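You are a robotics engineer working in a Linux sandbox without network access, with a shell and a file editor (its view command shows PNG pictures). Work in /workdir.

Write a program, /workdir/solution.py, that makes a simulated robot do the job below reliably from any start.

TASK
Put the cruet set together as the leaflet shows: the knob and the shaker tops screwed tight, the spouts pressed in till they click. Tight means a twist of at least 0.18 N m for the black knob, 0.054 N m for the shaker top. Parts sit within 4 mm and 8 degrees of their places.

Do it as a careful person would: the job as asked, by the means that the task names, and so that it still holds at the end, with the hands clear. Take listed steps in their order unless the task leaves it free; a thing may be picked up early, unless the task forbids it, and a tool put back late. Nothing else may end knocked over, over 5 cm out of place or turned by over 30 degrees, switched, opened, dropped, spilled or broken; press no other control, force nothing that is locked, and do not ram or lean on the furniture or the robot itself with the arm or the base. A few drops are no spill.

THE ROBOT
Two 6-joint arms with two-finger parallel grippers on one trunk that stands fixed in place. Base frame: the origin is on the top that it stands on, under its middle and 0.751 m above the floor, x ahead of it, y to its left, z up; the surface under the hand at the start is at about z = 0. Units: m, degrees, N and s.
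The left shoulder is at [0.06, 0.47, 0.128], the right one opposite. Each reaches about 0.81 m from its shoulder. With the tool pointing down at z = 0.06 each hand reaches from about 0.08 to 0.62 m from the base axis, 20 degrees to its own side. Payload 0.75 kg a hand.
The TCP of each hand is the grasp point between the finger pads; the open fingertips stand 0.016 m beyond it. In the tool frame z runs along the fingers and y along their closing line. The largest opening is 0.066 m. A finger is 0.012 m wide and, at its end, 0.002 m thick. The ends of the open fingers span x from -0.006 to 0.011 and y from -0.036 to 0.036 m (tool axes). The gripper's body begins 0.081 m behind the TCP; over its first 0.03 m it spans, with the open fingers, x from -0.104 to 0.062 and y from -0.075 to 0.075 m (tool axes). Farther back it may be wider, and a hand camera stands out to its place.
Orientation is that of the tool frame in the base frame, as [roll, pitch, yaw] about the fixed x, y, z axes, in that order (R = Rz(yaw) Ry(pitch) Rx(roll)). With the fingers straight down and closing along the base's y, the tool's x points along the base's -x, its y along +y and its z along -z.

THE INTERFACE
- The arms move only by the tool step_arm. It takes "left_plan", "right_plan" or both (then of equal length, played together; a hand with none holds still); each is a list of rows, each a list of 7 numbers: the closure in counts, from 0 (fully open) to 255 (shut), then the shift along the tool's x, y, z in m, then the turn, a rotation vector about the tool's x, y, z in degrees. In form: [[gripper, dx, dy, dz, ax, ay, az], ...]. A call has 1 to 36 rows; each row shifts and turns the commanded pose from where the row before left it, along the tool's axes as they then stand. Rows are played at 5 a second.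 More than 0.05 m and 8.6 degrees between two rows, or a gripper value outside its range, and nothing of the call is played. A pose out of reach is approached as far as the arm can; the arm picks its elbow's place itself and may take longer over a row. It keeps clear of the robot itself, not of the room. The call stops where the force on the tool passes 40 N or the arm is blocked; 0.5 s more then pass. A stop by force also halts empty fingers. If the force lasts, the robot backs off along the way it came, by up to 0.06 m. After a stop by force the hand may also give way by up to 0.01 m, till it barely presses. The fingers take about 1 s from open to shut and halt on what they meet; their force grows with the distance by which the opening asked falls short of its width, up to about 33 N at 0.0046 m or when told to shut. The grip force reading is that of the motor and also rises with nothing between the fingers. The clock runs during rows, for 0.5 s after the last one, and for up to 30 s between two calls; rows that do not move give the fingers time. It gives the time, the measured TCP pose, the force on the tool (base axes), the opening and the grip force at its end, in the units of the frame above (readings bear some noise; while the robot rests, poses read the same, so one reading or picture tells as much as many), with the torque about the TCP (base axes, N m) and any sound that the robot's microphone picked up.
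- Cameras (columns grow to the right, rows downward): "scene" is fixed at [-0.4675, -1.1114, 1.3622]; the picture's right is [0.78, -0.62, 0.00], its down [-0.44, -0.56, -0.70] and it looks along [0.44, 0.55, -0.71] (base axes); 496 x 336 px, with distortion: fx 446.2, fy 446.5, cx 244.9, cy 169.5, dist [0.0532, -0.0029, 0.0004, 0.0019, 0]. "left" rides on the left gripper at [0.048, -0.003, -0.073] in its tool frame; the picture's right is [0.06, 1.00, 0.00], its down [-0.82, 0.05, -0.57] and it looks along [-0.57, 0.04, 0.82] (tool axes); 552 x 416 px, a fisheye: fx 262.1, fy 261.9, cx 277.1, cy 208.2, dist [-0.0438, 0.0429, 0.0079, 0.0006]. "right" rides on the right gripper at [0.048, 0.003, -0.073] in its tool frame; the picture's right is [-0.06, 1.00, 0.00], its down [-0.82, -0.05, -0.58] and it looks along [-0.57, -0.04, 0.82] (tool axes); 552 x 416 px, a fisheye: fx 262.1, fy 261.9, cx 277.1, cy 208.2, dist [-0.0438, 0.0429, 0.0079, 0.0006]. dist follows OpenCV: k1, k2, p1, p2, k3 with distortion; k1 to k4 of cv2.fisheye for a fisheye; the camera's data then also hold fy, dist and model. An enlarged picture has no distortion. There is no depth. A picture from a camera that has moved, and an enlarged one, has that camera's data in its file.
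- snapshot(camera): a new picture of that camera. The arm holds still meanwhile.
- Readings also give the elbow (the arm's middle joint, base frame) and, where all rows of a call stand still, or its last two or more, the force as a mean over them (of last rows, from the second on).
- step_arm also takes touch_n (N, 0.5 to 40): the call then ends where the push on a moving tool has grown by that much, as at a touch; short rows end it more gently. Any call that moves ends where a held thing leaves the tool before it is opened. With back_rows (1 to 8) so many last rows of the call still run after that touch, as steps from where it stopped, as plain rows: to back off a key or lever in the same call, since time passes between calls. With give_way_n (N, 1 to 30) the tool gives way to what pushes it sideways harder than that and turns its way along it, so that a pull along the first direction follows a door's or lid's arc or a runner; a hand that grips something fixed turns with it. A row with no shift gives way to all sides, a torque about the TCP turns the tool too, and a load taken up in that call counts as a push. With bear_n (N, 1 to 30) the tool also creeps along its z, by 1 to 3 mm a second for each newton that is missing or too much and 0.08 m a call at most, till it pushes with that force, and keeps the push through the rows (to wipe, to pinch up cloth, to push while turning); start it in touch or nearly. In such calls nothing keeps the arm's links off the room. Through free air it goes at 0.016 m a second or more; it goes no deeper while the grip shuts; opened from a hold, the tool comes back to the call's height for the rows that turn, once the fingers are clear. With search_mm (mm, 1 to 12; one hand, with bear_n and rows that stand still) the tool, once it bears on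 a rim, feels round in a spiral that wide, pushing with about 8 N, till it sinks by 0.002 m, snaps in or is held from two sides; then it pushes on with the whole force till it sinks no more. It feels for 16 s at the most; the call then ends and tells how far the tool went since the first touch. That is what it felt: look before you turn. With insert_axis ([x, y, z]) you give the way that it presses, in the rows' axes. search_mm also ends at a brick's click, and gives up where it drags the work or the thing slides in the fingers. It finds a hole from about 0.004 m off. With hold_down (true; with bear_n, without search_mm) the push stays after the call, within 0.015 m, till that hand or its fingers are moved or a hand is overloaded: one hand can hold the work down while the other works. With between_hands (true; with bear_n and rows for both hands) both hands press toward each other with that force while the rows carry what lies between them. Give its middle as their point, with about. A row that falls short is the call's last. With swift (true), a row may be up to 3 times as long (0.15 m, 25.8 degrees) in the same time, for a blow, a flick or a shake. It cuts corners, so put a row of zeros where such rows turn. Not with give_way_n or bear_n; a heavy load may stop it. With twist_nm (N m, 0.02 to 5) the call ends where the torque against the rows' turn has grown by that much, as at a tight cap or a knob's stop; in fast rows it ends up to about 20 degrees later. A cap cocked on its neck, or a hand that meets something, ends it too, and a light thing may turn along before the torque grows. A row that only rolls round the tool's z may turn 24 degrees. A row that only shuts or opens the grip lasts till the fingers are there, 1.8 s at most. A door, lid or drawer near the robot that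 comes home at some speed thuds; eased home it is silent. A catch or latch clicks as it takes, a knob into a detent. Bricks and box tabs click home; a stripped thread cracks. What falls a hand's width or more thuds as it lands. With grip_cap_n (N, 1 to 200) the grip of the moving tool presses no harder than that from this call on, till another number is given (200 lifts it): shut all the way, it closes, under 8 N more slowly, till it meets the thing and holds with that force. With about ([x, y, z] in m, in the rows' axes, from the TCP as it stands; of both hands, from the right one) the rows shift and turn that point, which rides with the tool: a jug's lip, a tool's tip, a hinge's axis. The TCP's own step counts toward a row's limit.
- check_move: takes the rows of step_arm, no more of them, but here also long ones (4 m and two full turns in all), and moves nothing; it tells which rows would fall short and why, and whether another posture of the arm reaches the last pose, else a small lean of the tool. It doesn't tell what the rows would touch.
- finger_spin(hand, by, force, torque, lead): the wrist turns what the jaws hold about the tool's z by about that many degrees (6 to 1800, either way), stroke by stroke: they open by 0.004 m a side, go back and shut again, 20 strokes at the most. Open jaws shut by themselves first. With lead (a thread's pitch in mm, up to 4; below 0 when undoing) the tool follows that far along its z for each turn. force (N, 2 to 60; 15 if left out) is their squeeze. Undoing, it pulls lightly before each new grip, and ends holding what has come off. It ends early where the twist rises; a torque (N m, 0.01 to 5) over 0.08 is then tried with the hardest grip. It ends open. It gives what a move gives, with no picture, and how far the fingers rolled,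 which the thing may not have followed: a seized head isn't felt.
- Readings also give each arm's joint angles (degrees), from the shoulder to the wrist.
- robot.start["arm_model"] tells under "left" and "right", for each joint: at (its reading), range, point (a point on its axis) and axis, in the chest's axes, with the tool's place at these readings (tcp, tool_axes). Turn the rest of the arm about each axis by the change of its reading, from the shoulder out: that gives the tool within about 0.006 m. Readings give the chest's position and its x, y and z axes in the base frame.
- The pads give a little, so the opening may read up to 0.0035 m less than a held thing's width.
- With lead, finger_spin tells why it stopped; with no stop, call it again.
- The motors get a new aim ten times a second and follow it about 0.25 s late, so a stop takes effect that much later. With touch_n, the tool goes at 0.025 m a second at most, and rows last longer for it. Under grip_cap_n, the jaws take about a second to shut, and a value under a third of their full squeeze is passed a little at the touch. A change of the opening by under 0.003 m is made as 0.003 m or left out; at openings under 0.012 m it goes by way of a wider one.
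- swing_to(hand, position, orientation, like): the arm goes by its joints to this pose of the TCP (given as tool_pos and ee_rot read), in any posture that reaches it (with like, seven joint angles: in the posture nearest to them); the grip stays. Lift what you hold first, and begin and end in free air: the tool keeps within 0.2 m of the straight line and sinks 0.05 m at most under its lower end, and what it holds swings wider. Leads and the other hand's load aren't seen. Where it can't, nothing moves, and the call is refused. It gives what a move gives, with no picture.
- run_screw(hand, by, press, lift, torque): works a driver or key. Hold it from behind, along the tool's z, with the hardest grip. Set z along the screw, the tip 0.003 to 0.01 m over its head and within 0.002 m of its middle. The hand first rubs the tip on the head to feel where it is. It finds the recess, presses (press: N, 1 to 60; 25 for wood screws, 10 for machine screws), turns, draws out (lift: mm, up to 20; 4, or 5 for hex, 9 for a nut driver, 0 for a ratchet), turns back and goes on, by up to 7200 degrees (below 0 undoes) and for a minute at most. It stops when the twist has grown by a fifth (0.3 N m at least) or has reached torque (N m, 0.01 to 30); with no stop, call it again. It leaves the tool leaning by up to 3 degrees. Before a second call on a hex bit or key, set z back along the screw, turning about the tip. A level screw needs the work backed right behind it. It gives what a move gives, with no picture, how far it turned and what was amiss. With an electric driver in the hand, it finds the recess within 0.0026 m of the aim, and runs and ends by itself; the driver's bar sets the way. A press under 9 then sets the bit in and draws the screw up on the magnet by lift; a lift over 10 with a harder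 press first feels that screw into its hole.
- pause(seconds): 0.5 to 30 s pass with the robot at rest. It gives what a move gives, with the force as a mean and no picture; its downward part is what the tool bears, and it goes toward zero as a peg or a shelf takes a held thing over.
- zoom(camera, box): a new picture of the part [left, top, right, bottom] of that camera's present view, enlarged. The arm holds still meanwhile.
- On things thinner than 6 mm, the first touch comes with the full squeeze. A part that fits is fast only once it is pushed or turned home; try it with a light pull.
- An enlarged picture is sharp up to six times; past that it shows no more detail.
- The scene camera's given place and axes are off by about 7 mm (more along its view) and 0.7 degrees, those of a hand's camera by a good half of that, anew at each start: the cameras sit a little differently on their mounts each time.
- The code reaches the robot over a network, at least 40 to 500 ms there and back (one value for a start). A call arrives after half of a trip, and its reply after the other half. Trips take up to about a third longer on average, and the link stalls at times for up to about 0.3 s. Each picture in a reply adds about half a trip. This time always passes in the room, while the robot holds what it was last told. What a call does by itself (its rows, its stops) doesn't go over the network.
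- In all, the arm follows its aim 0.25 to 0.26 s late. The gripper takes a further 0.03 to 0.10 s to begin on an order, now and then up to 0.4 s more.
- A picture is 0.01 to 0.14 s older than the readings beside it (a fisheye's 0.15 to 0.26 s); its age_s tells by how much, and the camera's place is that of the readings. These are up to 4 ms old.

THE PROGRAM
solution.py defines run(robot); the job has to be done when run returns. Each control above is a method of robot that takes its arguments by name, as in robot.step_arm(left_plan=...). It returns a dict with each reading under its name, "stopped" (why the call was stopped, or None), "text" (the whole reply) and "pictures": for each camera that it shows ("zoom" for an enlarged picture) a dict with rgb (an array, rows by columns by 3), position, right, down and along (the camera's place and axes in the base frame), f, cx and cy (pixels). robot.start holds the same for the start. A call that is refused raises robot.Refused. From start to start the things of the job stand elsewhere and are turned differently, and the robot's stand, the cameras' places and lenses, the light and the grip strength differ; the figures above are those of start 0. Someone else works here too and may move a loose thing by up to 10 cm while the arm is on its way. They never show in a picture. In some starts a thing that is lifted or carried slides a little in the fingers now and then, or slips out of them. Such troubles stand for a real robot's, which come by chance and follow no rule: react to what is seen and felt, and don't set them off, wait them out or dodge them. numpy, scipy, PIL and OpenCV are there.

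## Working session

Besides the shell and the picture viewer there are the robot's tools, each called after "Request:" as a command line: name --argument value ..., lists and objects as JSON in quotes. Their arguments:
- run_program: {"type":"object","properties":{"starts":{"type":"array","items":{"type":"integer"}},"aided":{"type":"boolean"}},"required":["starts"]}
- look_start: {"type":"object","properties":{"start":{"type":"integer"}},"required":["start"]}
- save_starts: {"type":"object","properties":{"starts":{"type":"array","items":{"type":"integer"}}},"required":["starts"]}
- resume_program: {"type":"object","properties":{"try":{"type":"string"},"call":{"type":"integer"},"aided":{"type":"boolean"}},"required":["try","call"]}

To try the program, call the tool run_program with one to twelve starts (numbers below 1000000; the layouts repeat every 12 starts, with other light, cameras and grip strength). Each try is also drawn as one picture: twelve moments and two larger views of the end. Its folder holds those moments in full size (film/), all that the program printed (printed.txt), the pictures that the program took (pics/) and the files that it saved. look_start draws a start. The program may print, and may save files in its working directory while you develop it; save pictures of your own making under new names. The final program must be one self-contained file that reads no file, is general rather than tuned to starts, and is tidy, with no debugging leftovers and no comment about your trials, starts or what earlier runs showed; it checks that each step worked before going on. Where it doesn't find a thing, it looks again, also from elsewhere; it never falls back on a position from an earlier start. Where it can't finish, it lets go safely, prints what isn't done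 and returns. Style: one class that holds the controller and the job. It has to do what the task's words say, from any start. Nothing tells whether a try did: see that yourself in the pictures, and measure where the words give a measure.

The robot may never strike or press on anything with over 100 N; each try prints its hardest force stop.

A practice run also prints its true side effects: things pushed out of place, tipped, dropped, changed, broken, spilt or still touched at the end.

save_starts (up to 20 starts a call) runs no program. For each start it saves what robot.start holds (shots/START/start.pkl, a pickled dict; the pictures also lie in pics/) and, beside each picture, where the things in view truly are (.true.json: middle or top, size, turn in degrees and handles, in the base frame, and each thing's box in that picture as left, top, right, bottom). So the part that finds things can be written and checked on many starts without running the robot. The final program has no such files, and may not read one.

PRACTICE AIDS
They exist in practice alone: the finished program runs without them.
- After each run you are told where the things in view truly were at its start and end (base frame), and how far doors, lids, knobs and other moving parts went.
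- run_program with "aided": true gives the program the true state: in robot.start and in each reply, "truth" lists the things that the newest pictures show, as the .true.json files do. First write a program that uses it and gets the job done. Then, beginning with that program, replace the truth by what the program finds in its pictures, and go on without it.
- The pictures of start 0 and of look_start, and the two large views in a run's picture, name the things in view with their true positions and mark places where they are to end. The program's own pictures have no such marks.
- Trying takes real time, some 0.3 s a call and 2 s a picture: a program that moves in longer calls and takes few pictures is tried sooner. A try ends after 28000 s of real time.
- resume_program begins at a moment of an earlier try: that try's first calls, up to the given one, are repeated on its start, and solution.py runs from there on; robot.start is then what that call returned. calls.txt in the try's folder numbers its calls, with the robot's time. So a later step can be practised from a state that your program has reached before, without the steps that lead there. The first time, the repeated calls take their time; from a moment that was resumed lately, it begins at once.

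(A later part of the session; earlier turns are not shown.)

```bash
cd /workdir && cat src/a_head.py && cat src/c_vision.py
```

```text
"""Assemble the cruet set with two soft arms and their hand cameras."""
import itertools
from types import SimpleNamespace as Record

import cv2
import numpy as np
from scipy import ndimage
from scipy.sparse import coo_matrix
from scipy.sparse.csgraph import connected_components
from scipy.spatial.distance import cdist
from scipy.spatial.transform import Rotation

MM = 1e-3
DEG = np.pi / 180
AHEAD, _, UP = np.eye(3)
HANDS = ("left", "right")

# Arm geometry. Joint angles are kept in the right arm's sign convention.
SIDE = {"left": 1.0, "right": -1.0}
JOINT_SIGNS = {"left": np.array([-1.0, 1, 1, -1, 1, -1]), "right": np.ones(6)}
NOMINAL = {hand: Record(shoulder=np.array([0.06, 0.47 * SIDE[hand], 0.1279]), tilt=np.eye(3)) for hand in HANDS}
UPPER_ARM = np.array([0.05955, 0.0, 0.3])
FOREARM = 0.3
HAND_LENGTH = 0.1997
JOINT_LOW = np.array([-150, -95, 27, -140, 14, -166]) * DEG
JOINT_HIGH = np.array([150, 66, 168, 140, 120, 166]) * DEG
FULL_OPENING = 0.066
FINGERTIP = 0.016
PAD_CENTRE = 0.003
CAMERA_PLACE = {"left": np.array([48.41, -2.72, -74.25]) * MM, "right": np.array([47.67, 2.52, -72.42]) * MM}
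CAMERA_TURN = {"left": np.array([-28.08, -26.42, 83.62]) * DEG, "right": np.array([-26.9, -28.51, 90.19]) * DEG}

# Usual size of an arm's errors: joint offsets, shift and turn of its camera, shift and tilt of its base.
ERROR_SIZES = np.r_[np.array([1.0, 0.5, 0.5, 2.5, 1.8, 2.5]) * DEG, np.array([6, 3, 6]) * MM, [0.23 * DEG] * 3,
                    np.array([3, 1.5, 2]) * MM, np.array([0.15, 0.6]) * DEG]

# Servo model: stiffness (N m/rad), dry friction (as an angle) and its growth with load.
STIFFNESS = np.array([43.0, 265.0, 238.0, 50.0, 150.0, 10.4])
FRICTION = np.array([0.19, 0.32, 0.35, 0.19, 0.21, 0.17]) * DEG
LOAD_FRICTION = np.array([0.0, 0.32, 0.08, 0.0, 0.0, 0.0])
LINK_MASSES = (0.79, 0.32, 0.52)
PUSH_RATE = 2.5

# Survey poses: TCP x, y, z, then the tool's heading and lean in degrees.
SURVEY = {
    "left": [(0.21, 0.03, 0.26, 50, -20), (0.15, 0.16, 0.24, 70, -20), (0.40, 0.28, 0.20, 10, 25),
             (0.27, 0.42, 0.23, -30, -25), (0.44, 0.11, 0.21, -120, 40), (0.17, 0.15, 0.26, -140, -25),
             (0.33, 0.16, 0.22, -160, -20), (0.26, 0.36, 0.21, -120, -20), (0.28, 0.38, 0.20, -90, -5)],
    "right": [(0.17, -0.17, 0.26, 10, -25), (0.15, -0.28, 0.21, 10, 35), (0.39, -0.32, 0.21, -140, -15),
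              (0.23, -0.43, 0.25, -20, -25), (0.20, -0.42, 0.27, 10, -10), (0.33, -0.20, 0.23, 70, 50),
              (0.37, -0.19, 0.18, -170, -25), (0.35, -0.09, 0.25, 130, -25), (0.35, -0.49, 0.24, 40, -25)],
}
# Poses that show the table beside the robot and beyond the boards, where a thing may have rolled to.
OUTSKIRTS = {hand: [(x, y * side, z, yaw * side, lean) for x, y, z, yaw, lean in (
    (0.14, 0.22, 0.22, 175, -5), (0.12, 0.17, 0.24, 140, 0), (0.04, 0.25, 0.24, -150, -10), (-0.06, 0.25, 0.24, -90, -25),
    (-0.08, 0.27, 0.24, -20, -25), (0.44, 0.46, 0.21, 20, -5), (0.3, 0.45, 0.22, 80, -15), (0.5, 0.45, 0.21, -60, -15),
    (0.57, 0.53, 0.2, 45, 5), (0.58, 0.42, 0.2, 70, 10))]
    for hand, side in SIDE.items()}
# The parts of the table that are searched: lowest and highest x, lowest and highest y.
WORK_AREA, WHOLE_TABLE = (0.04, 0.56, -0.58, 0.58), (-0.12, 0.8, -0.86, 0.62)


def unit(v):
    v = np.asarray(v, float)
    return v / np.maximum(np.linalg.norm(v, axis=-1, keepdims=True), 1e-12)


def norm(v):
    return np.sqrt(np.einsum("...i,...i->...", v, v))


def dot(a, b):
    return np.einsum("...i,...i->...", a, b)


def angle_between(a, b):
    return np.arccos(np.clip(dot(unit(a), unit(b)), -1, 1))


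def turn(vector):
    """Rotation matrices of rotation vectors."""
    vector = np.asarray(vector, float)
    return Rotation.from_rotvec(vector.reshape(-1, 3)).as_matrix().reshape(vector.shape + (3,))


def turn_vector(matrix):
    return Rotation.from_matrix(matrix.reshape(-1, 3, 3)).as_rotvec().reshape(matrix.shape[:-1])


def turn_about(axis, angle):
    """Rotation matrices about coordinate axis 0, 1 or 2."""
    cos, sin = np.cos(angle), np.sin(angle)
    matrix = np.zeros(np.shape(angle) + (3, 3))
    i, j = (axis + 1) % 3, (axis + 2) % 3
    matrix[..., axis, axis] = 1
    matrix[..., i, i] = matrix[..., j, j] = cos
    matrix[..., j, i], matrix[..., i, j] = sin, -sin
    return matrix


def turn_onto(a, b):
    """The shortest rotation that takes direction a to direction b."""
    axis = np.cross(a, b)
    if norm(axis) < 1e-9:
        axis = frame_along(a)[:, 0]
    return turn(unit(axis) * angle_between(a, b))


def frame_along(axis):
    """A frame whose z is the given axis and whose x is level."""
    axis = unit(axis)
    x = unit(np.cross(UP, axis) + 1e-6 * AHEAD)
    y = unit(np.cross(axis, x))
    return np.stack([np.cross(y, axis), y, axis], -1)


def apply(matrix, vector):
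    return np.einsum("...ij,...j->...i", matrix, vector)


def skew(v):
    return np.cross(np.eye(3), v[..., None, :])


def heading(angle):
    return np.stack([np.cos(angle), np.sin(angle), np.zeros_like(angle)], -1)


def tool_frame(yaw, lean):
    """A tool that leans from straight down toward a heading, with its camera underneath."""
    return turn_about(2, yaw) @ turn_about(1, -lean) @ np.diag([-1.0, 1.0, -1.0])


def arm_frames(arm, q):
    """TCP position and frame, joint axes and a point on each axis."""
    q = np.asarray(q, float)
    waist = arm.tilt @ turn_about(2, q[..., 0])
    upper = waist @ turn_about(1, q[..., 1])
    fore = upper @ turn_about(1, q[..., 2])
    rolled = fore @ turn_about(2, q[..., 3])
    pitched = rolled @ turn_about(1, q[..., 4])
    tool = pitched @ turn_about(2, q[..., 5])
    elbow = arm.shoulder + upper @ UPPER_ARM
    wrist = elbow + FOREARM * fore[..., 2]
    shoulder = np.broadcast_to(arm.shoulder, elbow.shape)
    axes = [waist[..., 2], waist[..., 1], waist[..., 1], fore[..., 2], rolled[..., 1], tool[..., 2]]
    points = [shoulder, shoulder, elbow, wrist, wrist, wrist]
    return wrist + HAND_LENGTH * tool[..., 2], tool, np.stack(axes, -2), np.stack(points, -2)


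def forward(arm, q):
    return arm_frames(arm, q)[:2]


def jacobian(arm, q, point):
    _, _, axes, points = arm_frames(arm, q)
    return np.vstack([np.cross(axes, point - points).T, axes.T])


def inverse(arm, position, frame):
    """Joint angles for TCP poses, and how far they stay inside the joint limits."""
    wrist = (position - HAND_LENGTH * frame[..., 2] - arm.shoulder) @ arm.tilt
    upper, bend = norm(UPPER_ARM), np.arctan2(UPPER_ARM[0], UPPER_ARM[2])
    cos = np.clip((dot(wrist, wrist) - upper ** 2 - FOREARM ** 2) / (2 * upper * FOREARM), -1, 1)
    elbow = np.arccos(cos)
    waist = np.arctan2(wrist[..., 1], wrist[..., 0])
    shoulder = (np.arctan2(norm(wrist[..., :2]), wrist[..., 2]) - bend
                - np.arctan2(FOREARM * np.sin(elbow), upper + FOREARM * cos))
    fore = arm.tilt @ turn_about(2, waist) @ turn_about(1, shoulder + elbow + bend)
    rest = np.swapaxes(fore, -1, -2) @ frame
    q = np.stack([waist, shoulder, elbow + bend, np.arctan2(rest[..., 1, 2], rest[..., 0, 2]),
                  np.arccos(np.clip(rest[..., 2, 2], -1, 1)),
                  np.arctan2(rest[..., 2, 1], -rest[..., 2, 0])], -1)
    return q, np.minimum(q - JOINT_LOW, JOINT_HIGH - q).min(-1)


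def project(view, points):
    """Pixels at which base-frame points appear."""
    local = (points - view.centre) @ view.frame
    if view.dist is None:
        scale = 1 / np.maximum(local[..., 2], 1e-6)
    else:
        radius = norm(local[..., :2]) + 1e-12
        angle = np.arctan2(radius, local[..., 2])
        scale = angle * np.polyval(view.dist, angle ** 2) / radius
    return local[..., :2] * scale[..., None] * view.focal + view.middle


def bearings(view, pixels):
    """Unit rays through pixels, in the camera's frame."""
    flat = (np.asarray(pixels, float) - view.middle) / view.focal
    if view.dist is None:
        return unit(np.concatenate([flat, np.ones_like(flat[..., :1])], -1))
    radius = norm(flat) + 1e-12
    angles = np.linspace(0, 1.6, 400)
    angle = np.interp(radius, angles * np.polyval(view.dist, angles ** 2), angles)
    return np.concatenate([flat * (np.sin(angle) / radius)[..., None], np.cos(angle)[..., None]], -1)

    # ------------------------------------------------------------------ fitting shapes to pictures

    @staticmethod
    def pixel_size(view, point):
        """Width of a pixel at a point, in metres."""
        across = frame_along(point - view.centre)[:, :2].T * MM
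        return MM / norm(project(view, point + across) - project(view, point)).mean()

    @staticmethod
    def tones(rgb):
        """Log brightness and two log colour ratios."""
        mix = np.array([[0.3, 0.5, 0.2], [1.0, -1.0, 0.0], [0.0, -1.0, 1.0]], np.float32)
        return np.log(rgb.astype(np.float32) + 10) @ mix.T

    @staticmethod
    def tint_match(view, tones, tint):
        """How much more pixels look like a tint than like the table or the boards, from 0 to 1."""
        def likeness(name):
            offset = (tones - view.arm.light - TINTS[name][0]) / TINTS[name][1]
            return 1 / (1 + dot(offset, offset) / 8) ** 4

        own = likeness(tint)
        return own / (own + likeness("table") + likeness("board") * (tint != "board") + 0.07)

    @staticmethod
    def sample(image, pixels):
        pixels = np.clip(pixels, -5, 2000).astype(np.float32)
        return cv2.remap(image, pixels[..., 0], pixels[..., 1], cv2.INTER_LINEAR, borderMode=cv2.BORDER_REPLICATE)

    @staticmethod
    def view_balls(view):
        """Balls of both arms as they stood when a picture was taken."""
        found = []
        for arm, reading, opening in view.postures:
            position, frame, _, points = arm_frames(arm, reading + arm.errors[:6])
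            balls = hand_balls(opening)
            if arm is view.arm:
                balls = balls[:2 * len(FINGER_BALLS)]
            balls[:, :3] = position + balls[:, :3] @ frame.T
            links = np.vstack([np.linspace(points[1], points[2], 8), np.linspace(points[2], points[3], 8)[:-1]])
            found += [balls * [1, 1, 1, 1.15] + [0, 0, 0, MM], np.c_[links, np.full(len(links), 0.035)]]
        return np.vstack(found)

    def unblocked(self, view, points, solids):
        """Which points lie inside a picture with nothing known in front of them."""
        pixels, offset = project(view, points), points - view.centre
        depth = norm(offset)
        rays = offset / depth[:, None]
        clear = ((pixels > 3) & (pixels < np.array(view.size) - 4)).all(1) & (rays @ view.frame[:, 2] > 0.42)
        if not clear.any():
            return clear
        balls = self.view_balls(view)
        towards = balls[:, :3] - view.centre
        along = rays @ towards.T
        covered = (dot(towards, towards) - along ** 2 < balls[:, 3] ** 2) & (along > 0) & (along < depth[:, None] + 2 * MM)
        clear &= ~covered.any(1)
        clear[clear] = ~hidden_by(solids, view.centre, points[clear])
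        return clear

    def patch(self, view, centre, radius, step):
        """The picture redrawn on a square that faces the camera, with the points of that square."""
        axes = frame_along(centre - view.centre)
        marks = np.arange(-int(radius / step), int(radius / step) + 1) * step
        points = centre + marks[None, :, None] * axes[:, 0] + marks[:, None, None] * axes[:, 1]
        blur = 0.45 * step / self.pixel_size(view, centre)
        image = cv2.GaussianBlur(view.rgb, (0, 0), blur) if blur > 0.6 else view.rgb
        return self.tones(self.sample(image, project(view, points))), points, axes

    @staticmethod
    def edge_directions(tones):
        """For each pixel the doubled angle of its edge, as a vector that is longer for a clearer edge."""
        smooth = cv2.GaussianBlur(tones, (0, 0), 0.7) * np.float32([1, 1.6, 1.6])
        gx, gy = (cv2.Sobel(smooth, -1, *order, scale=0.125) for order in ((1, 0), (0, 1)))
        power = dot(gx, gx) + dot(gy, gy)
        scale = 1 / (power + 0.35 * cv2.GaussianBlur(power, (0, 0), 2.0) + 0.02 ** 2)
        return np.dstack([(dot(gx, gx) - dot(gy, gy)) * scale, 2 * dot(gx, gy) * scale])

    def search(self, shape, centre, views, frames, span, solids, heights, count=3):
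        """Best poses of a shape near a point, by edge and tint votes; its lowest point lies within heights."""
        step = shape.spacing / 2.2
        moves = ball_grid(span, 2 * step)
        slide = int(span / step) + 1
        total = np.zeros((len(frames), len(moves)), np.float32)
        for view in views:
            tones, square, axes = self.patch(view, centre, (shape.reach + span) * 1.15 + 4 * step, step)
            size, depth = len(square), norm(centre - view.centre)
            coarse = square[::4, ::4] + (view.centre - square[::4, ::4]) * (shape.reach * 0.6 / depth)
            clear = self.unblocked(view, coarse.reshape(-1, 3), solids).reshape(coarse.shape[:2])
            if not clear.any():
                continue
            clear = np.kron(clear, np.ones((4, 4), np.float32))[2:, 2:]
            clear = np.pad(clear, (0, 2), "edge")[:size, :size]
            maps = np.dstack([self.edge_directions(tones), np.full((size, size), -0.2)]) * clear[..., None]
            tints = np.dstack([(self.tint_match(view, tones, tint) - 0.3) * clear for tint in shape.tints])

            def windows(image, points):
                local = (points + centre - view.centre) @ axes
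                corner = np.rint(local[:, :2] / local[:, 2:] * depth / step).astype(int) + size // 2 - slide
                corner = np.clip(corner, 0, size - 2 * slide - 1)
                strips = np.lib.stride_tricks.sliding_window_view(image, (2 * slide + 1, 2 * slide + 1), (1, 2))
                return strips[:, corner[:, 1], corner[:, 0]].reshape(-1, (2 * slide + 1) ** 2)

            maps, tints = (np.ascontiguousarray(np.moveaxis(image, 2, 0), np.float32) for image in (maps, tints))
            eyes = (view.centre - centre) @ frames + shape.middle
            local = (moves + centre - view.centre) @ axes
            cell = np.clip(np.rint(local[:, :2] / local[:, 2:] * depth / step).astype(int) + slide, 0, 2 * slide)
            cell = cell[:, 1] * (2 * slide + 1) + cell[:, 0]
            trust = min(1.0, 1.1 * MM / self.pixel_size(view, centre))
            for k, (points, tangents, weights) in enumerate(zip(*outline(shape, eyes))):
                shown = weights > 0
                along = tangents[shown] @ frames[k].T @ axes
                angle = 2 * np.arctan2(along[:, 1], along[:, 0])
                mix = np.float32([-np.cos(angle), -np.sin(angle), np.ones_like(angle)] * weights[shown])
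                votes = mix.ravel() @ windows(maps, (points[shown] - shape.middle) @ frames[k].T)
                skin = shape.skin
                area = skin[:, 6] * dot(unit(eyes[k] - skin[:, :3]), skin[:, 3:6]) / (shape.spacing * TINT_BAND)
                skin, area = skin[area > 0], area[area > 0]
                mix = np.float32(area * (skin[:, 7] == np.arange(len(tints))[:, None]))
                votes += mix.ravel() @ windows(tints, (skin[:, :3] - shape.middle) @ frames[k].T)
                votes = cv2.dilate(votes.reshape(2 * slide + 1, -1), np.ones((3, 3)), iterations=int(slack_of(view) / step + 0.3))
                total[k] += trust * votes.ravel()[cell]
        lowest = ((shape.hull - shape.middle) @ frames[:, 2].T).min(0)
        lowest = centre[2] + moves[:, 2] + lowest[:, None]
        total[(lowest < heights[0] - 1.5 * step) | (lowest > heights[1] + 1.5 * step)] = -1e6
        poses = []
        for _ in range(count):
            k, m = np.unravel_index(total.argmax(), total.shape)
            poses.append(Record(shape=shape, position=centre + moves[m] - frames[k] @ shape.middle, frame=frames[k]))
            axis = 2 if shape.turned else 0
            alike = frames[:, :, axis] @ frames[k, :, axis] > np.cos(25 * DEG)
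            total[np.ix_(alike, norm(moves - moves[m]) < 6 * MM)] = -1e6
        return poses

    def find_edges(self, view, image, points, tangents, window, grain):
        """For outline samples: the direction across, the offset to the best edge, and its strength."""
        across = unit(np.cross(tangents, points - view.centre))
        pixels = project(view, points)
        side, ahead = ((project(view, points + grain * way) - pixels) for way in (across, tangents))
        half = int(2.2 * window / grain) + 2
        marks = np.arange(-half, half + 1)
        line = pixels[:, None] + marks[:, None] * side[:, None]
        lines = [self.sample(image, line + k * ahead[:, None]).astype(np.float32) for k in (-2, -1, 0, 1, 2)]
        behind, tones, beyond = (self.tones(sum(part) / len(part)) * np.float32([1, 1.6, 1.6])
                                 for part in (lines[:2], lines, lines[3:]))
        change, askew = norm(tones[:, 2:] - tones[:, :-2]), norm(beyond - behind)[:, 2:-2]
        before, here, after = change[:, :-2], change[:, 1:-1], change[:, 2:]
        offsets = (marks[2:-2] + 0.5 * (after - before) / np.maximum(2 * here - before - after, 1e-6)) * grain
        clutter = 0.06 ** 2 + 2 * askew ** 2 + 0.1 * change.max(1)[:, None] ** 2
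        strength = (here >= before) * (here > after) * here ** 2 / (here ** 2 + clutter)
        best = np.arange(len(points)), (strength * np.exp(-0.5 * np.minimum((offsets / window) ** 2, 50))).argmax(1)
        return across, np.clip(offsets[best], -3 * window, 3 * window), np.minimum(1.15 * strength[best], 1)

    def seen_outline(self, thing, view, solids):
        """Points, tangents and weights of the part of a thing's outline that a picture should show."""
        eye = (view.centre - thing.position) @ thing.frame
        points, tangents, weights = (part[0] for part in outline(thing.shape, eye[None]))
        points, shown = thing.position + points @ thing.frame.T, weights > 0
        shown[shown] = self.unblocked(view, points[shown], solids)
        return points[shown], tangents[shown] @ thing.frame.T, weights[shown]

    def edge_votes(self, thing, view, solids, span):
        """How well a thing's outline lies on a picture's edges for a square of shifts across the line of sight."""
        points, tangents, weights = self.seen_outline(thing, view, solids)
        if len(points) < 6:
            return np.zeros((1, 1), np.float32), np.zeros((1, 1, 3)), np.eye(3)[:, :2]
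        middle = points.mean(0)
        pixel, axes = self.pixel_size(view, middle), frame_along(middle - view.centre)[:, :2]
        step = max(0.5 * MM, pixel, span / 16)
        marks = np.arange(-int(span / step), int(span / step) + 1) * step
        shifts = marks[:, None, None] * axes[:, 0] + marks[:, None] * axes[:, 1]
        small = cv2.resize(view.rgb, None, fx=pixel / step, fy=pixel / step, interpolation=cv2.INTER_AREA)
        pixels = (project(view, points[:, None] + shifts.reshape(-1, 3)) + 0.5) * pixel / step - 0.5
        along = project(view, points + MM * tangents) - project(view, points)
        angle = 2 * np.arctan2(along[:, 1], along[:, 0])
        votes = -np.einsum("kn,nmk->m", np.array([np.cos(angle), np.sin(angle)]) * weights,
                           self.sample(self.edge_directions(self.tones(small)), pixels))
        return np.float32(np.maximum(votes, 0)).reshape(shifts.shape[:2]), shifts, axes / step

    def slide(self, thing, views, solids, span, prior):
        """The shift of a thing, and a further one for each picture, that lay its outline best on their edges."""
        moves = ball_grid(span, max(0.5 * MM, span / 10))
        total, found = np.zeros(len(moves)), []
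        for view in views:
            votes, shifts, axes = self.edge_votes(thing, view, solids, span + 3 * slack_of(view))
            across = unit(axes.T)
            firmness = across.T @ np.linalg.inv(across @ view.slack @ across.T) @ across
            loose = cv2.dilate(votes, np.uint8(dot(shifts @ firmness, shifts) < 2.5))
            total += loose[tuple(np.clip(np.rint(moves @ axes).astype(int) + len(votes) // 2, 0, len(votes) - 1).T)]
            found.append((votes.ravel(), shifts.reshape(-1, 3), across.T @ across, firmness))
        move = moves[((total + 1) * np.exp(-0.02 * dot(moves @ prior[:3, :3], moves))).argmax()]
        extras = []
        for votes, shifts, flatten, firmness in found:
            rest = shifts - move @ flatten
            extras.append(rest[((votes + 1) * np.exp(-0.05 * dot(rest @ firmness, rest))).argmax()] * (votes.size > 1))
        return move, extras

    def refine(self, thing, views, solids, window, prior=LOOSE, span=0.0):
        """Pull a thing's pose onto the edges in the pictures, each of which may be off by its slack.

        The prior is a 6 x 6 information matrix for shift and turn about the shape's middle.
        """
        moved, shifts = np.zeros(6), np.zeros((len(views), 3))
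        if span or max(map(slack_of, views)) > MM:
            moved[:3], shifts = self.slide(thing, views, solids, span, prior)
        shape, frame, sights = thing.shape, thing.frame, []
        position, middle = thing.position + moved[:3], middle_of(thing) + moved[:3]
        for view, shift in zip(views, shifts):
            pixel = self.pixel_size(view, middle)
            grain = max(0.7 * pixel, 0.25 * MM)
            sights.append(Record(view=view, grain=grain, shift=shift, image=view.rgb if grain < 1.3 * pixel
                                 else cv2.GaussianBlur(view.rgb, (0, 0), 0.45 * grain / pixel)))
        for round_ in range(8):
            information, pull = prior.copy(), -prior @ moved
            for sight in sights:
                view, reach = sight.view, max(window * 0.72 ** round_, 0.45 * MM, 1.1 * sight.grain)
                eye = (view.centre - position - sight.shift) @ frame
                points, tangents, weights = (part[0] for part in outline(shape, eye[None]))
                points, tangents = position + points @ frame.T, tangents @ frame.T
                if round_ in (0, 4):
                    sight.clear = weights > 0
                    sight.clear[sight.clear] = self.unblocked(view, points[sight.clear], solids)
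                shown = sight.clear & (weights > 0)
                own, tug, sight.tally = np.zeros((6, 6)), np.zeros(6), (0, 0, 0)
                if shown.sum() >= 4:
                    across, offsets, strength = self.find_edges(view, sight.image, points[shown] + sight.shift,
                                                                tangents[shown], reach, sight.grain)
                    near = np.exp(-0.25 * (offsets / reach) ** 2)
                    rows = np.hstack([across, np.cross(points[shown] - middle, across)])
                    weighted = rows.T * weights[shown] * strength * near / (0.6 * MM + sight.grain) ** 2
                    own, tug = weighted @ rows, weighted @ offsets
                    sight.tally = (weights[shown] @ (strength * near ** 2), weights[shown].sum(), weights.sum())
                firmness = np.linalg.inv(view.slack)
                sight.slack = np.linalg.inv(own[:3, :3] + firmness)
                taken = sight.slack @ (tug[:3] - firmness @ sight.shift)
                sight.shift, sight.follows = sight.shift + taken, sight.slack @ own[:3]
                information += own - own[:, :3] @ sight.follows
                pull += tug - own[:, :3] @ taken
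            step = np.linalg.solve(information, pull)
            for sight in sights:
                sight.shift = sight.shift - sight.follows @ step
            moved += step
            middle, frame = middle + step[:3], turn(step[3:]) @ frame
            position = middle - frame @ shape.middle
        tally = np.array([sight.tally for sight in sights], float).reshape(-1, 3)
        return Record(shape=shape, position=position, frame=frame, spread=np.linalg.inv(information), tally=tally,
                      shifts=[(sight.shift, sight.slack) for sight in sights],
                      support=tally[:, 0].sum() / (tally[:, 1].sum() + 3),
                      sightings=(tally[:, 1] / (tally[:, 2] + 1e-9)).sum())
```

```bash
cd /workdir && cat dev.py xf.py t_122c.py t_sight3.py lib.py ed.py
```

```text
# ---- development harness (not part of the final program)
import re, os, sys, pickle, json, time, traceback, copy
np.set_printoptions(precision=1, suppress=True, linewidth=190)
cv2.setNumThreads(1)
NAMES={'cruet stand':'stand','holed rack':'rack','wooden stem':'stem','white collar':'collar','oil bottle':'oil','vinegar bottle':'vinegar','salt caster':'salt','pepper caster':'pepper','sugar caster':'sugar','mustard pot':'pot','blue liner':'liner','mustard lid':'lid','mustard dipper':'dipper','black knob':'knob','pouring spout':'spout','shaker top':'top'}
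def short_text(r): return ' '.join(l for l in r['text'].split('\n') if not re.match(r'(left|right)_|time_s|chest|truth', l))[:300]
class Dev(CruetAssembler):
    def __init__(self, robot):
        self.ncall = 0; self.truth = {}; self.trace = []; self.page = 0; self.out = open('out.txt', 'w'); self.events = []; self.t0 = robot.start['time_s']
        self.note_truth(robot.start); self.resumed = os.path.exists('/workdir/resume.txt') and robot.start['time_s'] > 1
        if self.resumed:
            self.__dict__.update(pickle.load(open(open('/workdir/resume.txt').read().strip(), 'rb'))); self.robot = robot; self.page = 0
            self.__dict__.pop('views', None); self.__dict__.setdefault('setbacks', 0); self.__dict__.setdefault('unseen', UNSEEN[:0])
            if isinstance(self.fixtures, list): self.fixtures = np.vstack(self.fixtures + [SURROUNDS])
            self.fitted = [n for n in self.fitted if n != 'stand']
            for t in self.things.values(): t.shape = SHAPES[t.shape.name]
            for a in self.arms:
                if a.held: a.held.__dict__.setdefault('engaged', False)
        else:
            super().__init__(robot)
    def note_truth(self, reply):
        seen = {}
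        for t in reply.get('truth') or []: seen.setdefault(NAMES.get(t['name'], t['name']), []).append(t)
        for n, L in seen.items():
            old = [u for u in self.truth.get(n, []) if n in ('top', 'spout') and all(norm(np.array(u['centre']) - t['centre']) > .02 for t in L)]
            self.truth[n] = (L + old)[:{'top': 3, 'spout': 2}.get(n, 1) + 2 * (n in ('top', 'spout'))]
    def true_off(self, thing):
        L = self.truth.get(thing.shape.name)
        if not L: return ''
        t = min(L, key=lambda t: norm(middle_of(thing) - t['centre'])); return 'TRUE %s tilt %s' % ((t['centre'] - middle_of(thing)) / MM, t.get('tilt'))
    def true_seat(self, name):
        if 'stand' not in self.truth or shape_of(name).name not in self.truth: return ''
        s = self.truth['stand'][0]; F = turn_about(2, (s['yaw'] + 90) * DEG); p = np.array(s['centre']) - F @ SHAPES['stand'].middle; n = name
        while n != 'stand': p = p + F @ STEPS[n].place; n = STEPS[n].carrier
        p = p + F @ shape_of(name).middle; t = min(self.truth[shape_of(name).name], key=lambda t: norm(p - t['centre']))
        return '%s %s t%s' % (name, np.round((t['centre'] - p) / MM).astype(int).tolist(), t.get('tilt'))
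    def say(self, *a):
        print('[%d %.0fs c%.0f]' % (self.ncall, self.reply['time_s'], time.process_time()), *a, file=self.out, flush=True)
    def call(self, name, **k):
        self.ncall += 1
        if self.reply['time_s'] - self.t0 > globals().get('CAP', 4500): self.say('TIME CAP'); raise KeyboardInterrupt
        r = super().call(name, **k); self.note_truth(r)
        if r.get('heard'): self.say('SOUND', r['heard'])
        if r.get('stopped') or 'out of reach' in r['text']:
            self.say('STOP', name, sys._getframe(3).f_code.co_name, sys._getframe(4).f_code.co_name, r.get('stopped'), '|', short_text(r), *[self.pose(a)[0] / MM for a in self.arms])
        return r
    def make_view(self, arm, picture):
        v = super().make_view(arm, picture)
        rec = {**vars(v), 'rgb': None, 'arm': arm.name, 'postures': [(a.name, r, o) for a, r, o in v.postures], 'key': (tuple(np.round(picture['position'], 4)), round(picture['cx'], 1)), 'call': self.ncall, 'truth': copy.deepcopy(self.truth)}
        v.call = self.ncall; pickle.dump(rec, open('views.pkl', 'ab')); return v
    def checkpoint(self, tag):
        state = {k: v for k, v in self.__dict__.items() if k not in ('robot', 'out', 'resumed', 'trace', 'events', 't0')}
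        state['reply'] = {k: v for k, v in self.reply.items() if k != 'pictures'}
        pickle.dump(state, open('ck_%04d_%s.pkl' % (self.ncall, tag.replace(' ', '')), 'wb')); self.flush_trace()
    def picture(self, view, fit, solids, shift=0, size=240):
        sh = fit.shape; c = middle_of(fit); rad = sh.reach * 1.3 + .008
        if view.dist is None:
            rays = bearings(view, np.array([[276., 276], [276, 0], [0, 276], [276, 552], [552, 276]])) @ view.frame.T; r2 = np.tan(angle_between(rays[1:], rays[0]).mean()) * norm(c - view.centre)
            if r2 < rad: c = view.centre + rays[0] * norm(c - view.centre); rad = r2
        ax = frame_along(c - view.centre); m = np.linspace(-rad, rad, size); P = c - m[None, :, None] * ax[:, 0] - m[:, None, None] * ax[:, 1]
        im = (255 * (self.sample(view.rgb, project(view, P))[:, :, ::-1] / 255.) ** .7).astype(np.uint8).copy()
        p = self.seen_outline(fit, view, solids)[0] + shift
        l = (p - view.centre) @ ax; uv = -l[:, :2] / l[:, 2:] * norm(c - view.centre) / rad * (size - 1) / 2 + (size - 1) / 2
        for q in uv: cv2.circle(im, tuple(np.round(q * 16).astype(int).tolist()), 14, (255, 0, 255), -1, cv2.LINE_AA, 4)
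        return im
    def show(self, fit, views, solids, tag, last=9):
        for v, (sft, _), t in list(zip(views, fit.shifts, fit.tally))[-last:]:
            im = self.picture(v, fit, solids, sft)
            cv2.putText(im, '%d %s %s %s %.2f' % (self.ncall, tag, fit.shape.name, v.arm.name[0], t[0] / (t[1] + 1e-9)), (2, 11), 0, .4, (0, 255, 255), 1)
            os.makedirs('tr', exist_ok=True); cv2.imwrite('tr/%04d_%04d_%s.jpg' % (self.ncall, self.page, tag), im, [1, 88]); self.page += 1
    def flush_trace(self): pass
    def refine(self, thing, views, solids, *a, **k):
        fit = super().refine(thing, views, solids, *a, **k); who = sys._getframe(1).f_code.co_name
        if who == 'look_again': who = sys._getframe(2).f_code.co_name
        if who in ('fit_near', '<listcomp>'): self.last_fit = (views, solids)
        elif who in ('slid_fits', 'fit_in_seat'): pass
        elif who not in ('<genexpr>', 'find_boards', 'forget_moved'):
            self.show(fit, views, solids, who[:8], 2 if who == 'sight_in' else 9)
            self.say('  ', who, thing.shape.name, 'sup %.2f n %.0f' % (fit.support, fit.tally[:, 1].sum()), 'd', (middle_of(fit) - middle_of(thing)) / MM, 'rot', turn_vector(fit.frame @ thing.frame.T) / DEG, 'sh', norm(np.array([u[0] for u in fit.shifts])) / MM, 'sd', np.sqrt(np.diag(fit.spread))[:3] / MM)
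        return fit
    def fit_in_seat(self, part, seat, views):
        fit = super().fit_in_seat(part, seat, views); self.__dict__.pop('last_fit', None); self.show(fit, views, self.scenery([part.name]), 'see_in')
        self.say('   see_in_seat', part.shape.name, 'sup %.2f n %.0f' % (fit.support, fit.tally[:, 1].sum()), 'd', (fit.position - seat.position) / MM); return fit
    def fit_near(self, shape, centre, *a, **k):
        fit = super().fit_near(shape, centre, *a, **k); who = sys._getframe(1).f_code.co_name
        if fit is not None:
            views, solids = self.__dict__.pop('last_fit')
            if who != 'candidates':
                self.show(fit, views, solids, who[:8])
                self.say('  ', who, shape.name, 'merit %.2f lead %.2f sup %.2f' % (fit.merit, getattr(fit, 'lead', 0), fit.support), 'd', (middle_of(fit) - centre) / MM, 'tilt %.0f' % (angle_between(fit.frame[:, 2], UP) / DEG), self.true_off(fit))
        elif who != 'candidates': self.say('  ', who, shape.name, 'NO VIEWS')
        return fit
    def take_stock(self, names, *a):
        known = set(self.things); super().take_stock(names, *a)
        self.say('STOCK missing', self.missing(names), ', '.join('%s %.0f' % (n, 100 * t.merit) for n, t in self.things.items() if n not in known))
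        for n, t in self.things.items():
            if n not in known and self.truth.get(t.shape.name) and min(norm(middle_of(t) - u['centre']) for u in self.truth[t.shape.name]) > .02 and t.shape.name != 'top': self.say('WRONG', n, middle_of(t) / MM, self.true_off(t))
    def calibrate(self, views):
        marks = super().calibrate(views); self.say('errors', *[a.errors[:6] / DEG for a in self.arms], len(marks))
        if os.path.exists('/workdir/keep_views'): pickle.dump({**{k: v for k, v in self.__dict__.items() if k not in ('robot', 'out', 'reply')}, 'views': views, 'marks': marks}, open('survey.pkl', 'wb'))
        return marks
    def search_for(self, names, arms):
        if self.missing(names): self.say('SEARCH', names)
        super().search_for(names, arms)
    def survey(self):
        if not self.resumed: super().survey(); self.checkpoint('survey')
    def place_stand(self):
        if not self.fitted: self.say('===== stand'); super().place_stand(); self.checkpoint('stand')
    def fit_part(self, name):
        self.say('=====', name, self.setbacks); super().fit_part(name); self.say('DONE', name, self.true_seat(name)); self.checkpoint(name)
        if name == globals().get('LAST'): raise KeyboardInterrupt
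    def persist(self, task, *a):
        def guarded(*a):
            try: return task(*a)
            except Setback: raise
            except Exception as e: self.say('CRASH', traceback.format_exc()[-700:]); raise Setback('crash') from None
        return super().persist(guarded, *a)
    def report(self, setback):
        self.say('SETBACK', setback, '@', '>'.join(f.name for f in traceback.extract_tb(setback.__traceback__)[3:])); self.checkpoint('setback'); super().report(setback)
    def pick(self, thing, g):
        self.say('pick', thing.name, g.arm.name, 'lean', g.lean, 'h %.0f touch %.0f merit %.2f' % (g.height / MM, g.touch / MM, g.merit), 'at', thing.position / MM, 'z', (thing.frame @ g.frame)[:, 2] * 10)
        super().pick(thing, g); self.say('  width %.1f force %.1f' % (g.arm.opening / MM, self.reply[g.arm.name + '_finger_force']))
    def lower(self, arm, seat, height, step):
        r = super().lower(arm, seat, height, step); t = arm.held.thing
        self.say('  lower to %.1f short %.1f' % (height / MM, r / MM), 'off', (t.position - seat.position)[:2] / MM, 'F', self.reply[arm.name + '_ft_force']); return r
    def circle(self, arm, seat, height, radius):
        super().circle(arm, seat, height, radius); t = arm.held.thing; r = self.height_over(arm, seat) - height
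        self.say('  circle %.1f at %.1f short %.1f' % (radius / MM, height / MM, r / MM), 'off', (t.position - seat.position)[:2] / MM, 'F', self.reply[arm.name + '_ft_force']); return r
    def steer(self, arm, position, frame, *a, **k):
        n = self.ncall; super().steer(arm, position, frame, *a, **k); self.say('  steer', self.ncall - n, (self.pose(arm)[0] - position) / MM)
    def swing(self, stroke, angle, push=0.0, wobble=0.0):
        r = super().swing(stroke, angle, push, wobble); t = stroke.arm.held and stroke.arm.held.thing
        if t and t.shape.name not in THREADS:
            if push and t.name == 'liner': self.say('  push %d angle %.0f h %.1f' % (push, angle / DEG, (t.position - self.seat_of(t.name).position)[2] / MM), 'F', self.reply[stroke.arm.name + '_ft_force'])
            return r
        if push: self.events.append(int(round(r * 100))); self.fz = self.reply[stroke.arm.name + '_ft_force'][2]
        elif stroke.arm.held: self.say('  stroke %.0f' % (angle / DEG), self.events, 'off', (stroke.arm.held.thing.position - stroke.axis) / MM, 'Fz', getattr(self, 'fz', 0)); self.events = []
        return r
    def plan_strokes(self, part):
        g = super().plan_strokes(part); self.say('  strokes', g.arm.name, 'lean', g.lean, 'h %.0f touch %.0f stroke %.0f' % (g.height / MM, g.touch / MM, g.stroke / DEG)); return g
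    def plan_handover(self, thing, first, seconds):
        p = super().plan_handover(thing, first, seconds)
        self.say('  handover', first.arm.name, first.lean, 'h %.0f' % (first.height / MM), '->', p and (p.grasp.lean, round(p.grasp.height / MM), forward(first.arm, p.posture)[0] / MM)); return p
    def see_in_seat(self, name):
        r = super().see_in_seat(name); self.say('  seen height %.1f' % (r / MM)); return r
    def press_in(self, part, seat):
        z = part.position[2]; n = self.ncall; r = super().press_in(part, seat); self.say('  pressed', r, 'sank %.1f' % ((z - part.position[2]) / MM), 'to %.1f' % ((part.position - seat.position)[2] / MM), self.ncall - n); return r
    def check_grip(self, arm):
        t = arm.held.thing; p, f = middle_of(t), t.frame; super().check_grip(arm)
        if norm(middle_of(t) - p) > .003 or norm(turn_vector(t.frame @ f.T)) > 3 * DEG: self.say('  SLID', t.name, (middle_of(t) - p) / MM, turn_vector(t.frame @ f.T) / DEG, self.true_off(t))
    def find_route(self, arm, goal, margin, manner="plain"):
        r = super().find_route(arm, goal, margin, manner)
        if manner == "creeping":
            self.say('  CREEP', arm.name, sys._getframe(1).f_code.co_name, sys._getframe(3).f_code.co_name, 'room %.2f' % r.room, 'ends', self.clearance(arm, np.array([self.joints(arm), goal]), self.moving_balls(arm), self.obstacles(arm)) / MM)
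            self.goal = (arm.name, goal, margin); self.checkpoint('creep')
        return r
    def park(self, arm):
        self.say('PARK', arm.held.thing.name); super().park(arm)
    def film(self, arm, centre, radius, tag=''):
        v = self.zoom(arm, centre, radius); cv2.imwrite('film_%04d_%s.jpg' % (self.ncall, tag), v.rgb[:, :, ::-1]); return v
def harness(body):
    def run(robot):
        d = Dev(robot)
        try: body(d)
        except KeyboardInterrupt: pass
        except Exception: d.say('CRASH', traceback.format_exc()[-900:])
        d.say('END fitted', len(d.fitted), '; '.join(s for s in map(d.true_seat, d.fitted) if re.search(r'[3-9]\d*[],]|\d\d|t[4-9]', s[s.find('['):]))); d.checkpoint('end')
    return run
run = harness(Dev.assemble)
exec(open('t_122.py').read().split('ims=[]')[0])
c=seat.carrier; j.register([side],c); p0=part.position.copy()
for dz in np.arange(-7,6,1.):
    part.position=p0+dz*MM*UP
    fit=j.refine(part,[side],j.scenery([part.name]),1.2*MM,belief(3,1.2),.006)
    print(dz,'%.2f'%fit.support,fit.tally,(fit.position-seat.position)/MM)
part.position=p0; j.hold(L,part)
one_view(j,'063_start122',956,'left',.033); P,F=j.pose(L); print('hand moved',(P+F@L.held.position-p0)/MM); part.position=P+F@L.held.position; part.frame=F@L.held.frame
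v=one_view(j,'063_start122',957,'right'); v.centre+=0
for span in (.008,):
    f=j.refine(c,[v],j.scenery([c.name]),1.2*MM,belief(5,.01),span); v.centre=v.centre-(f.position-c.position)
print(len(j.register([v],c)))
fit=j.refine(part,[v],j.scenery([part.name]),1.2*MM,belief(3,3),.006); print('%.2f'%fit.support,fit.tally,(fit.position-seat.position)/MM,fit.frame[:,2],unit(part.position-v.centre))
cv2.imwrite('v/t.jpg',hcat([draw(j,v,c,500,j.scenery([c.name]),1.7),draw(j,v,Record(shape=fit.shape,frame=fit.frame,position=fit.position+fit.shifts[0][0]),500,j.scenery([part.name]),1.7)]))
from t_sight2 import *
def fits(j,part,views):
    return [j.refine(Record(shape=part.shape,position=part.position+r*UP,frame=part.frame), views, j.scenery([part.name]), 1.2 * MM, belief(3, 1.2), span) for r,span in ((0,.006),(.003,.003),(.007,.003))]
out={}
for kind in sys.argv[1:]:
  for tag,j,V,seat,part,d in cases(kind,['057','060']):
    if kind=='rack': part.position=part.position+2*HOVER*UP
    groups=[]
    for v in V:
        if groups and norm(groups[-1][0].centre-v.centre)<1e-3: groups[-1].append(v)
        else: groups.append([v])
    views=sum((j.register(g,seat.carrier) for g in groups),[])
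    if not views: continue
    p0=part.position.copy(); rows=[]
    for dz in (1,-1,-3):
        part.position=p0+dz*MM*UP
        rows.append([((f.position-p0)[2]/MM,f.support,f.tally.sum(0)@[1,-.55,0]) for f in fits(j,part,views)])
    out[kind,tag]=np.array(rows)
pickle.dump(out,open('v/s3_%s.pkl'%sys.argv[1],'wb'))
# offline loader: builds the solution's namespace from src/
import os,glob
os.environ['OPENBLAS_NUM_THREADS']='1'
for _f in sorted(glob.glob('/workdir/src/*.py')): pass
exec(compile(''.join(open(f).read() for f in sorted(glob.glob('/workdir/src/[a-y]*.py'))),'/workdir/v/built.py','exec'))
open('/workdir/v/built.py','w').write(''.join(open(f).read() for f in sorted(glob.glob('/workdir/src/[a-y]*.py'))))
import pickle,sys,time,json
np.set_printoptions(precision=2,suppress=True,linewidth=190); cv2.setNumThreads(1)
def fake(start):
    return CruetAssembler(Record(start=pickle.load(open(f'/workdir/shots/{start}/start.pkl','rb'))))
def hcat(ims):
    h=max(i.shape[0] for i in ims); return np.hstack([np.pad(i,((0,h-i.shape[0]),(0,2),(0,0))) for i in ims])
def vcat(ims):
    w=max(i.shape[1] for i in ims); return np.vstack([np.pad(i,((0,2),(0,w-i.shape[1]),(0,0))) for i in ims])
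def grid(ims,n): return vcat([hcat(ims[i:i+n]) for i in range(0,len(ims),n)])
def bright(rgb): return (255*(rgb[:,:,::-1]/255.)**.7).astype(np.uint8).copy()
def ck(path):
    j=CruetAssembler.__new__(CruetAssembler); j.__dict__.update(pickle.load(open(path,'rb')))
    j.__dict__.setdefault("views", [])
    for v in j.views: v.slack=scatter(.3)
    for a in j.arms: a.lens.slack=scatter(1.5); a.__dict__.setdefault('push', 0.0); a.__dict__.setdefault('guard', GUARD_MARGIN); a.held and a.held.__dict__.setdefault('engaged',False)
    j.__dict__.setdefault('fitted', []); j.__dict__.setdefault('setbacks', 0); j.__dict__.setdefault('unseen', UNSEEN[:0]); j.fixtures=np.vstack(j.fixtures) if len(j.fixtures) else SURROUNDS; j.__dict__.setdefault('views', [])
    for t in j.things.values(): t.shape=SHAPES[t.shape.name]
    return j
def survey_ck(s): return ck(f'/workdir/sv/{s}.pkl')
NAMES={'cruet stand':'stand','holed rack':'rack','wooden stem':'stem','white collar':'collar','oil bottle':'oil','vinegar bottle':'vinegar','salt caster':'salt','pepper caster':'pepper','sugar caster':'sugar','mustard pot':'pot','blue liner':'liner','mustard lid':'lid','mustard dipper':'dipper','black knob':'knob','pouring spout':'spout','shaker top':'top'}
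def draw(j,view,fit,size=220,solids=None,zoom=1.35,rad=None):
    sh=fit.shape; c=fit.position+fit.frame@sh.middle; ax=frame_along(c-view.centre); rad=rad or sh.reach*zoom
    m=np.linspace(-rad,rad,size); P=c+m[None,:,None]*ax[:,0]*-1+m[:,None,None]*ax[:,1]*-1
    im=bright(j.sample(view.rgb,project(view,P)))
    p,t,w=(a[0] for a in outline(sh,((view.centre-fit.position)@fit.frame)[None])); p=fit.position+p[w>0]@fit.frame.T
    ok=j.unblocked(view,p,ROBOT_SOLIDS if solids is None else solids)
    l=(p-view.centre)@ax; uv=-l[:,:2]/l[:,2:]*norm(c-view.centre)/rad*(size-1)/2+(size-1)/2
    for q,o in zip(uv,ok): cv2.circle(im,tuple(np.round(q*16).astype(int).tolist()),12,(255,0,255) if o else (128,64,0),-1,cv2.LINE_AA,4)
    return im
def label(im,t): cv2.putText(im,t,(2,11),0,.38,(0,255,255),1); return im
def load_views(j, d, lo=1, hi=10**6):
    """views of a run (from views.pkl, or rebuilt from the wide pictures' json)"""
    arms={a.name:a for a in j.arms}; out=[]
    if os.path.exists(d+'/views.pkl'):
        f=open(d+'/views.pkl','rb'); files={}
        for p in glob.glob(d+'/pics/*.json'):
            if 'true' not in p: c=json.load(open(p)); files[tuple(np.round(c['position'],4)),round(c['cx'],1)]=p[:-4]+'png'
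        while True:
            try: r=pickle.load(f)
            except EOFError: break
            if lo<=r['call']<=hi:
                v=Record(**r); v.arm=arms[r['arm']]; v.postures=[(arms[n],q,o) for n,q,o in r['postures']]
                v.rgb=cv2.imread(files[r['key']])[:,:,::-1].copy(); v.centre,v.frame=j.camera_pose(v.arm,v.reading); out.append(v)
        return out
    for p in sorted(glob.glob(d+'/pics/*.json'),key=lambda p:int(os.path.basename(p).split('_')[0])):
        n,cam=os.path.basename(p)[:-5].split('_')[:2]
        if cam in arms and lo<=int(n)<=hi:
            pic=json.load(open(p)); pic['rgb']=cv2.imread(p[:-4]+'png')[:,:,::-1].copy(); a=arms[cam]
            fr=j.picture_frame(pic)@a.mount[1].T; a.reading=inverse(a.nominal,pic['position']-fr@a.mount[0],fr)[0]; a.opening=.066; a.other.reading=j.rest_posture(a.other)
            v=j.make_view(a,pic); v.call=int(n); out.append(v)
    return out
def one_view(j,d,n,hand,opening=.066):
    p=glob.glob(f'/workdir/runs/{d}/pics/{n:03d}_*.json')[0]; pic=json.load(open(p)); pic['rgb']=cv2.imread(p[:-4]+'png')[:,:,::-1].copy()
    a=j.arms[hand=='right']; fr=j.picture_frame(pic)@a.mount[1].T; a.reading=inverse(a.nominal,pic['position']-fr@a.mount[0],fr)[0]; a.opening=opening
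    v=j.make_view(a,pic); v.call=n; return v
def replayed(d):
    c=f'/workdir/v/cal_{d}.pkl'
    if not os.path.exists(c):
        j=fake(0); V=load_views(j,'/workdir/runs/'+d,1,60)[:18]; j.calibrate(V); j.measure_light(V); j.unseen=UNSEEN[:0]
        for a in j.arms: a.reading=j.rest_posture(a)
        pickle.dump({k:v for k,v in vars(j).items() if k!='robot'},open(c,'wb'))
    return ck(c)
def sub(f, a, b, n=1):
    f = f if '.' in f else __import__('glob').glob('/workdir/src/'+f+'*.py')[0]
    s=open(f).read(); assert s.count(a)>=1, (f,a); open(f,'w').write(s.replace(a,b) if n==0 else s.replace(a,b,n))
def between(f, a, b, new):
    f = f if '.' in f else __import__('glob').glob('/workdir/src/'+f+'*.py')[0]
    s=open(f).read(); i=s.index(a); j=s.index(b,i+1) if b else len(s); open(f,'w').write(s[:i]+new+s[j:])
```

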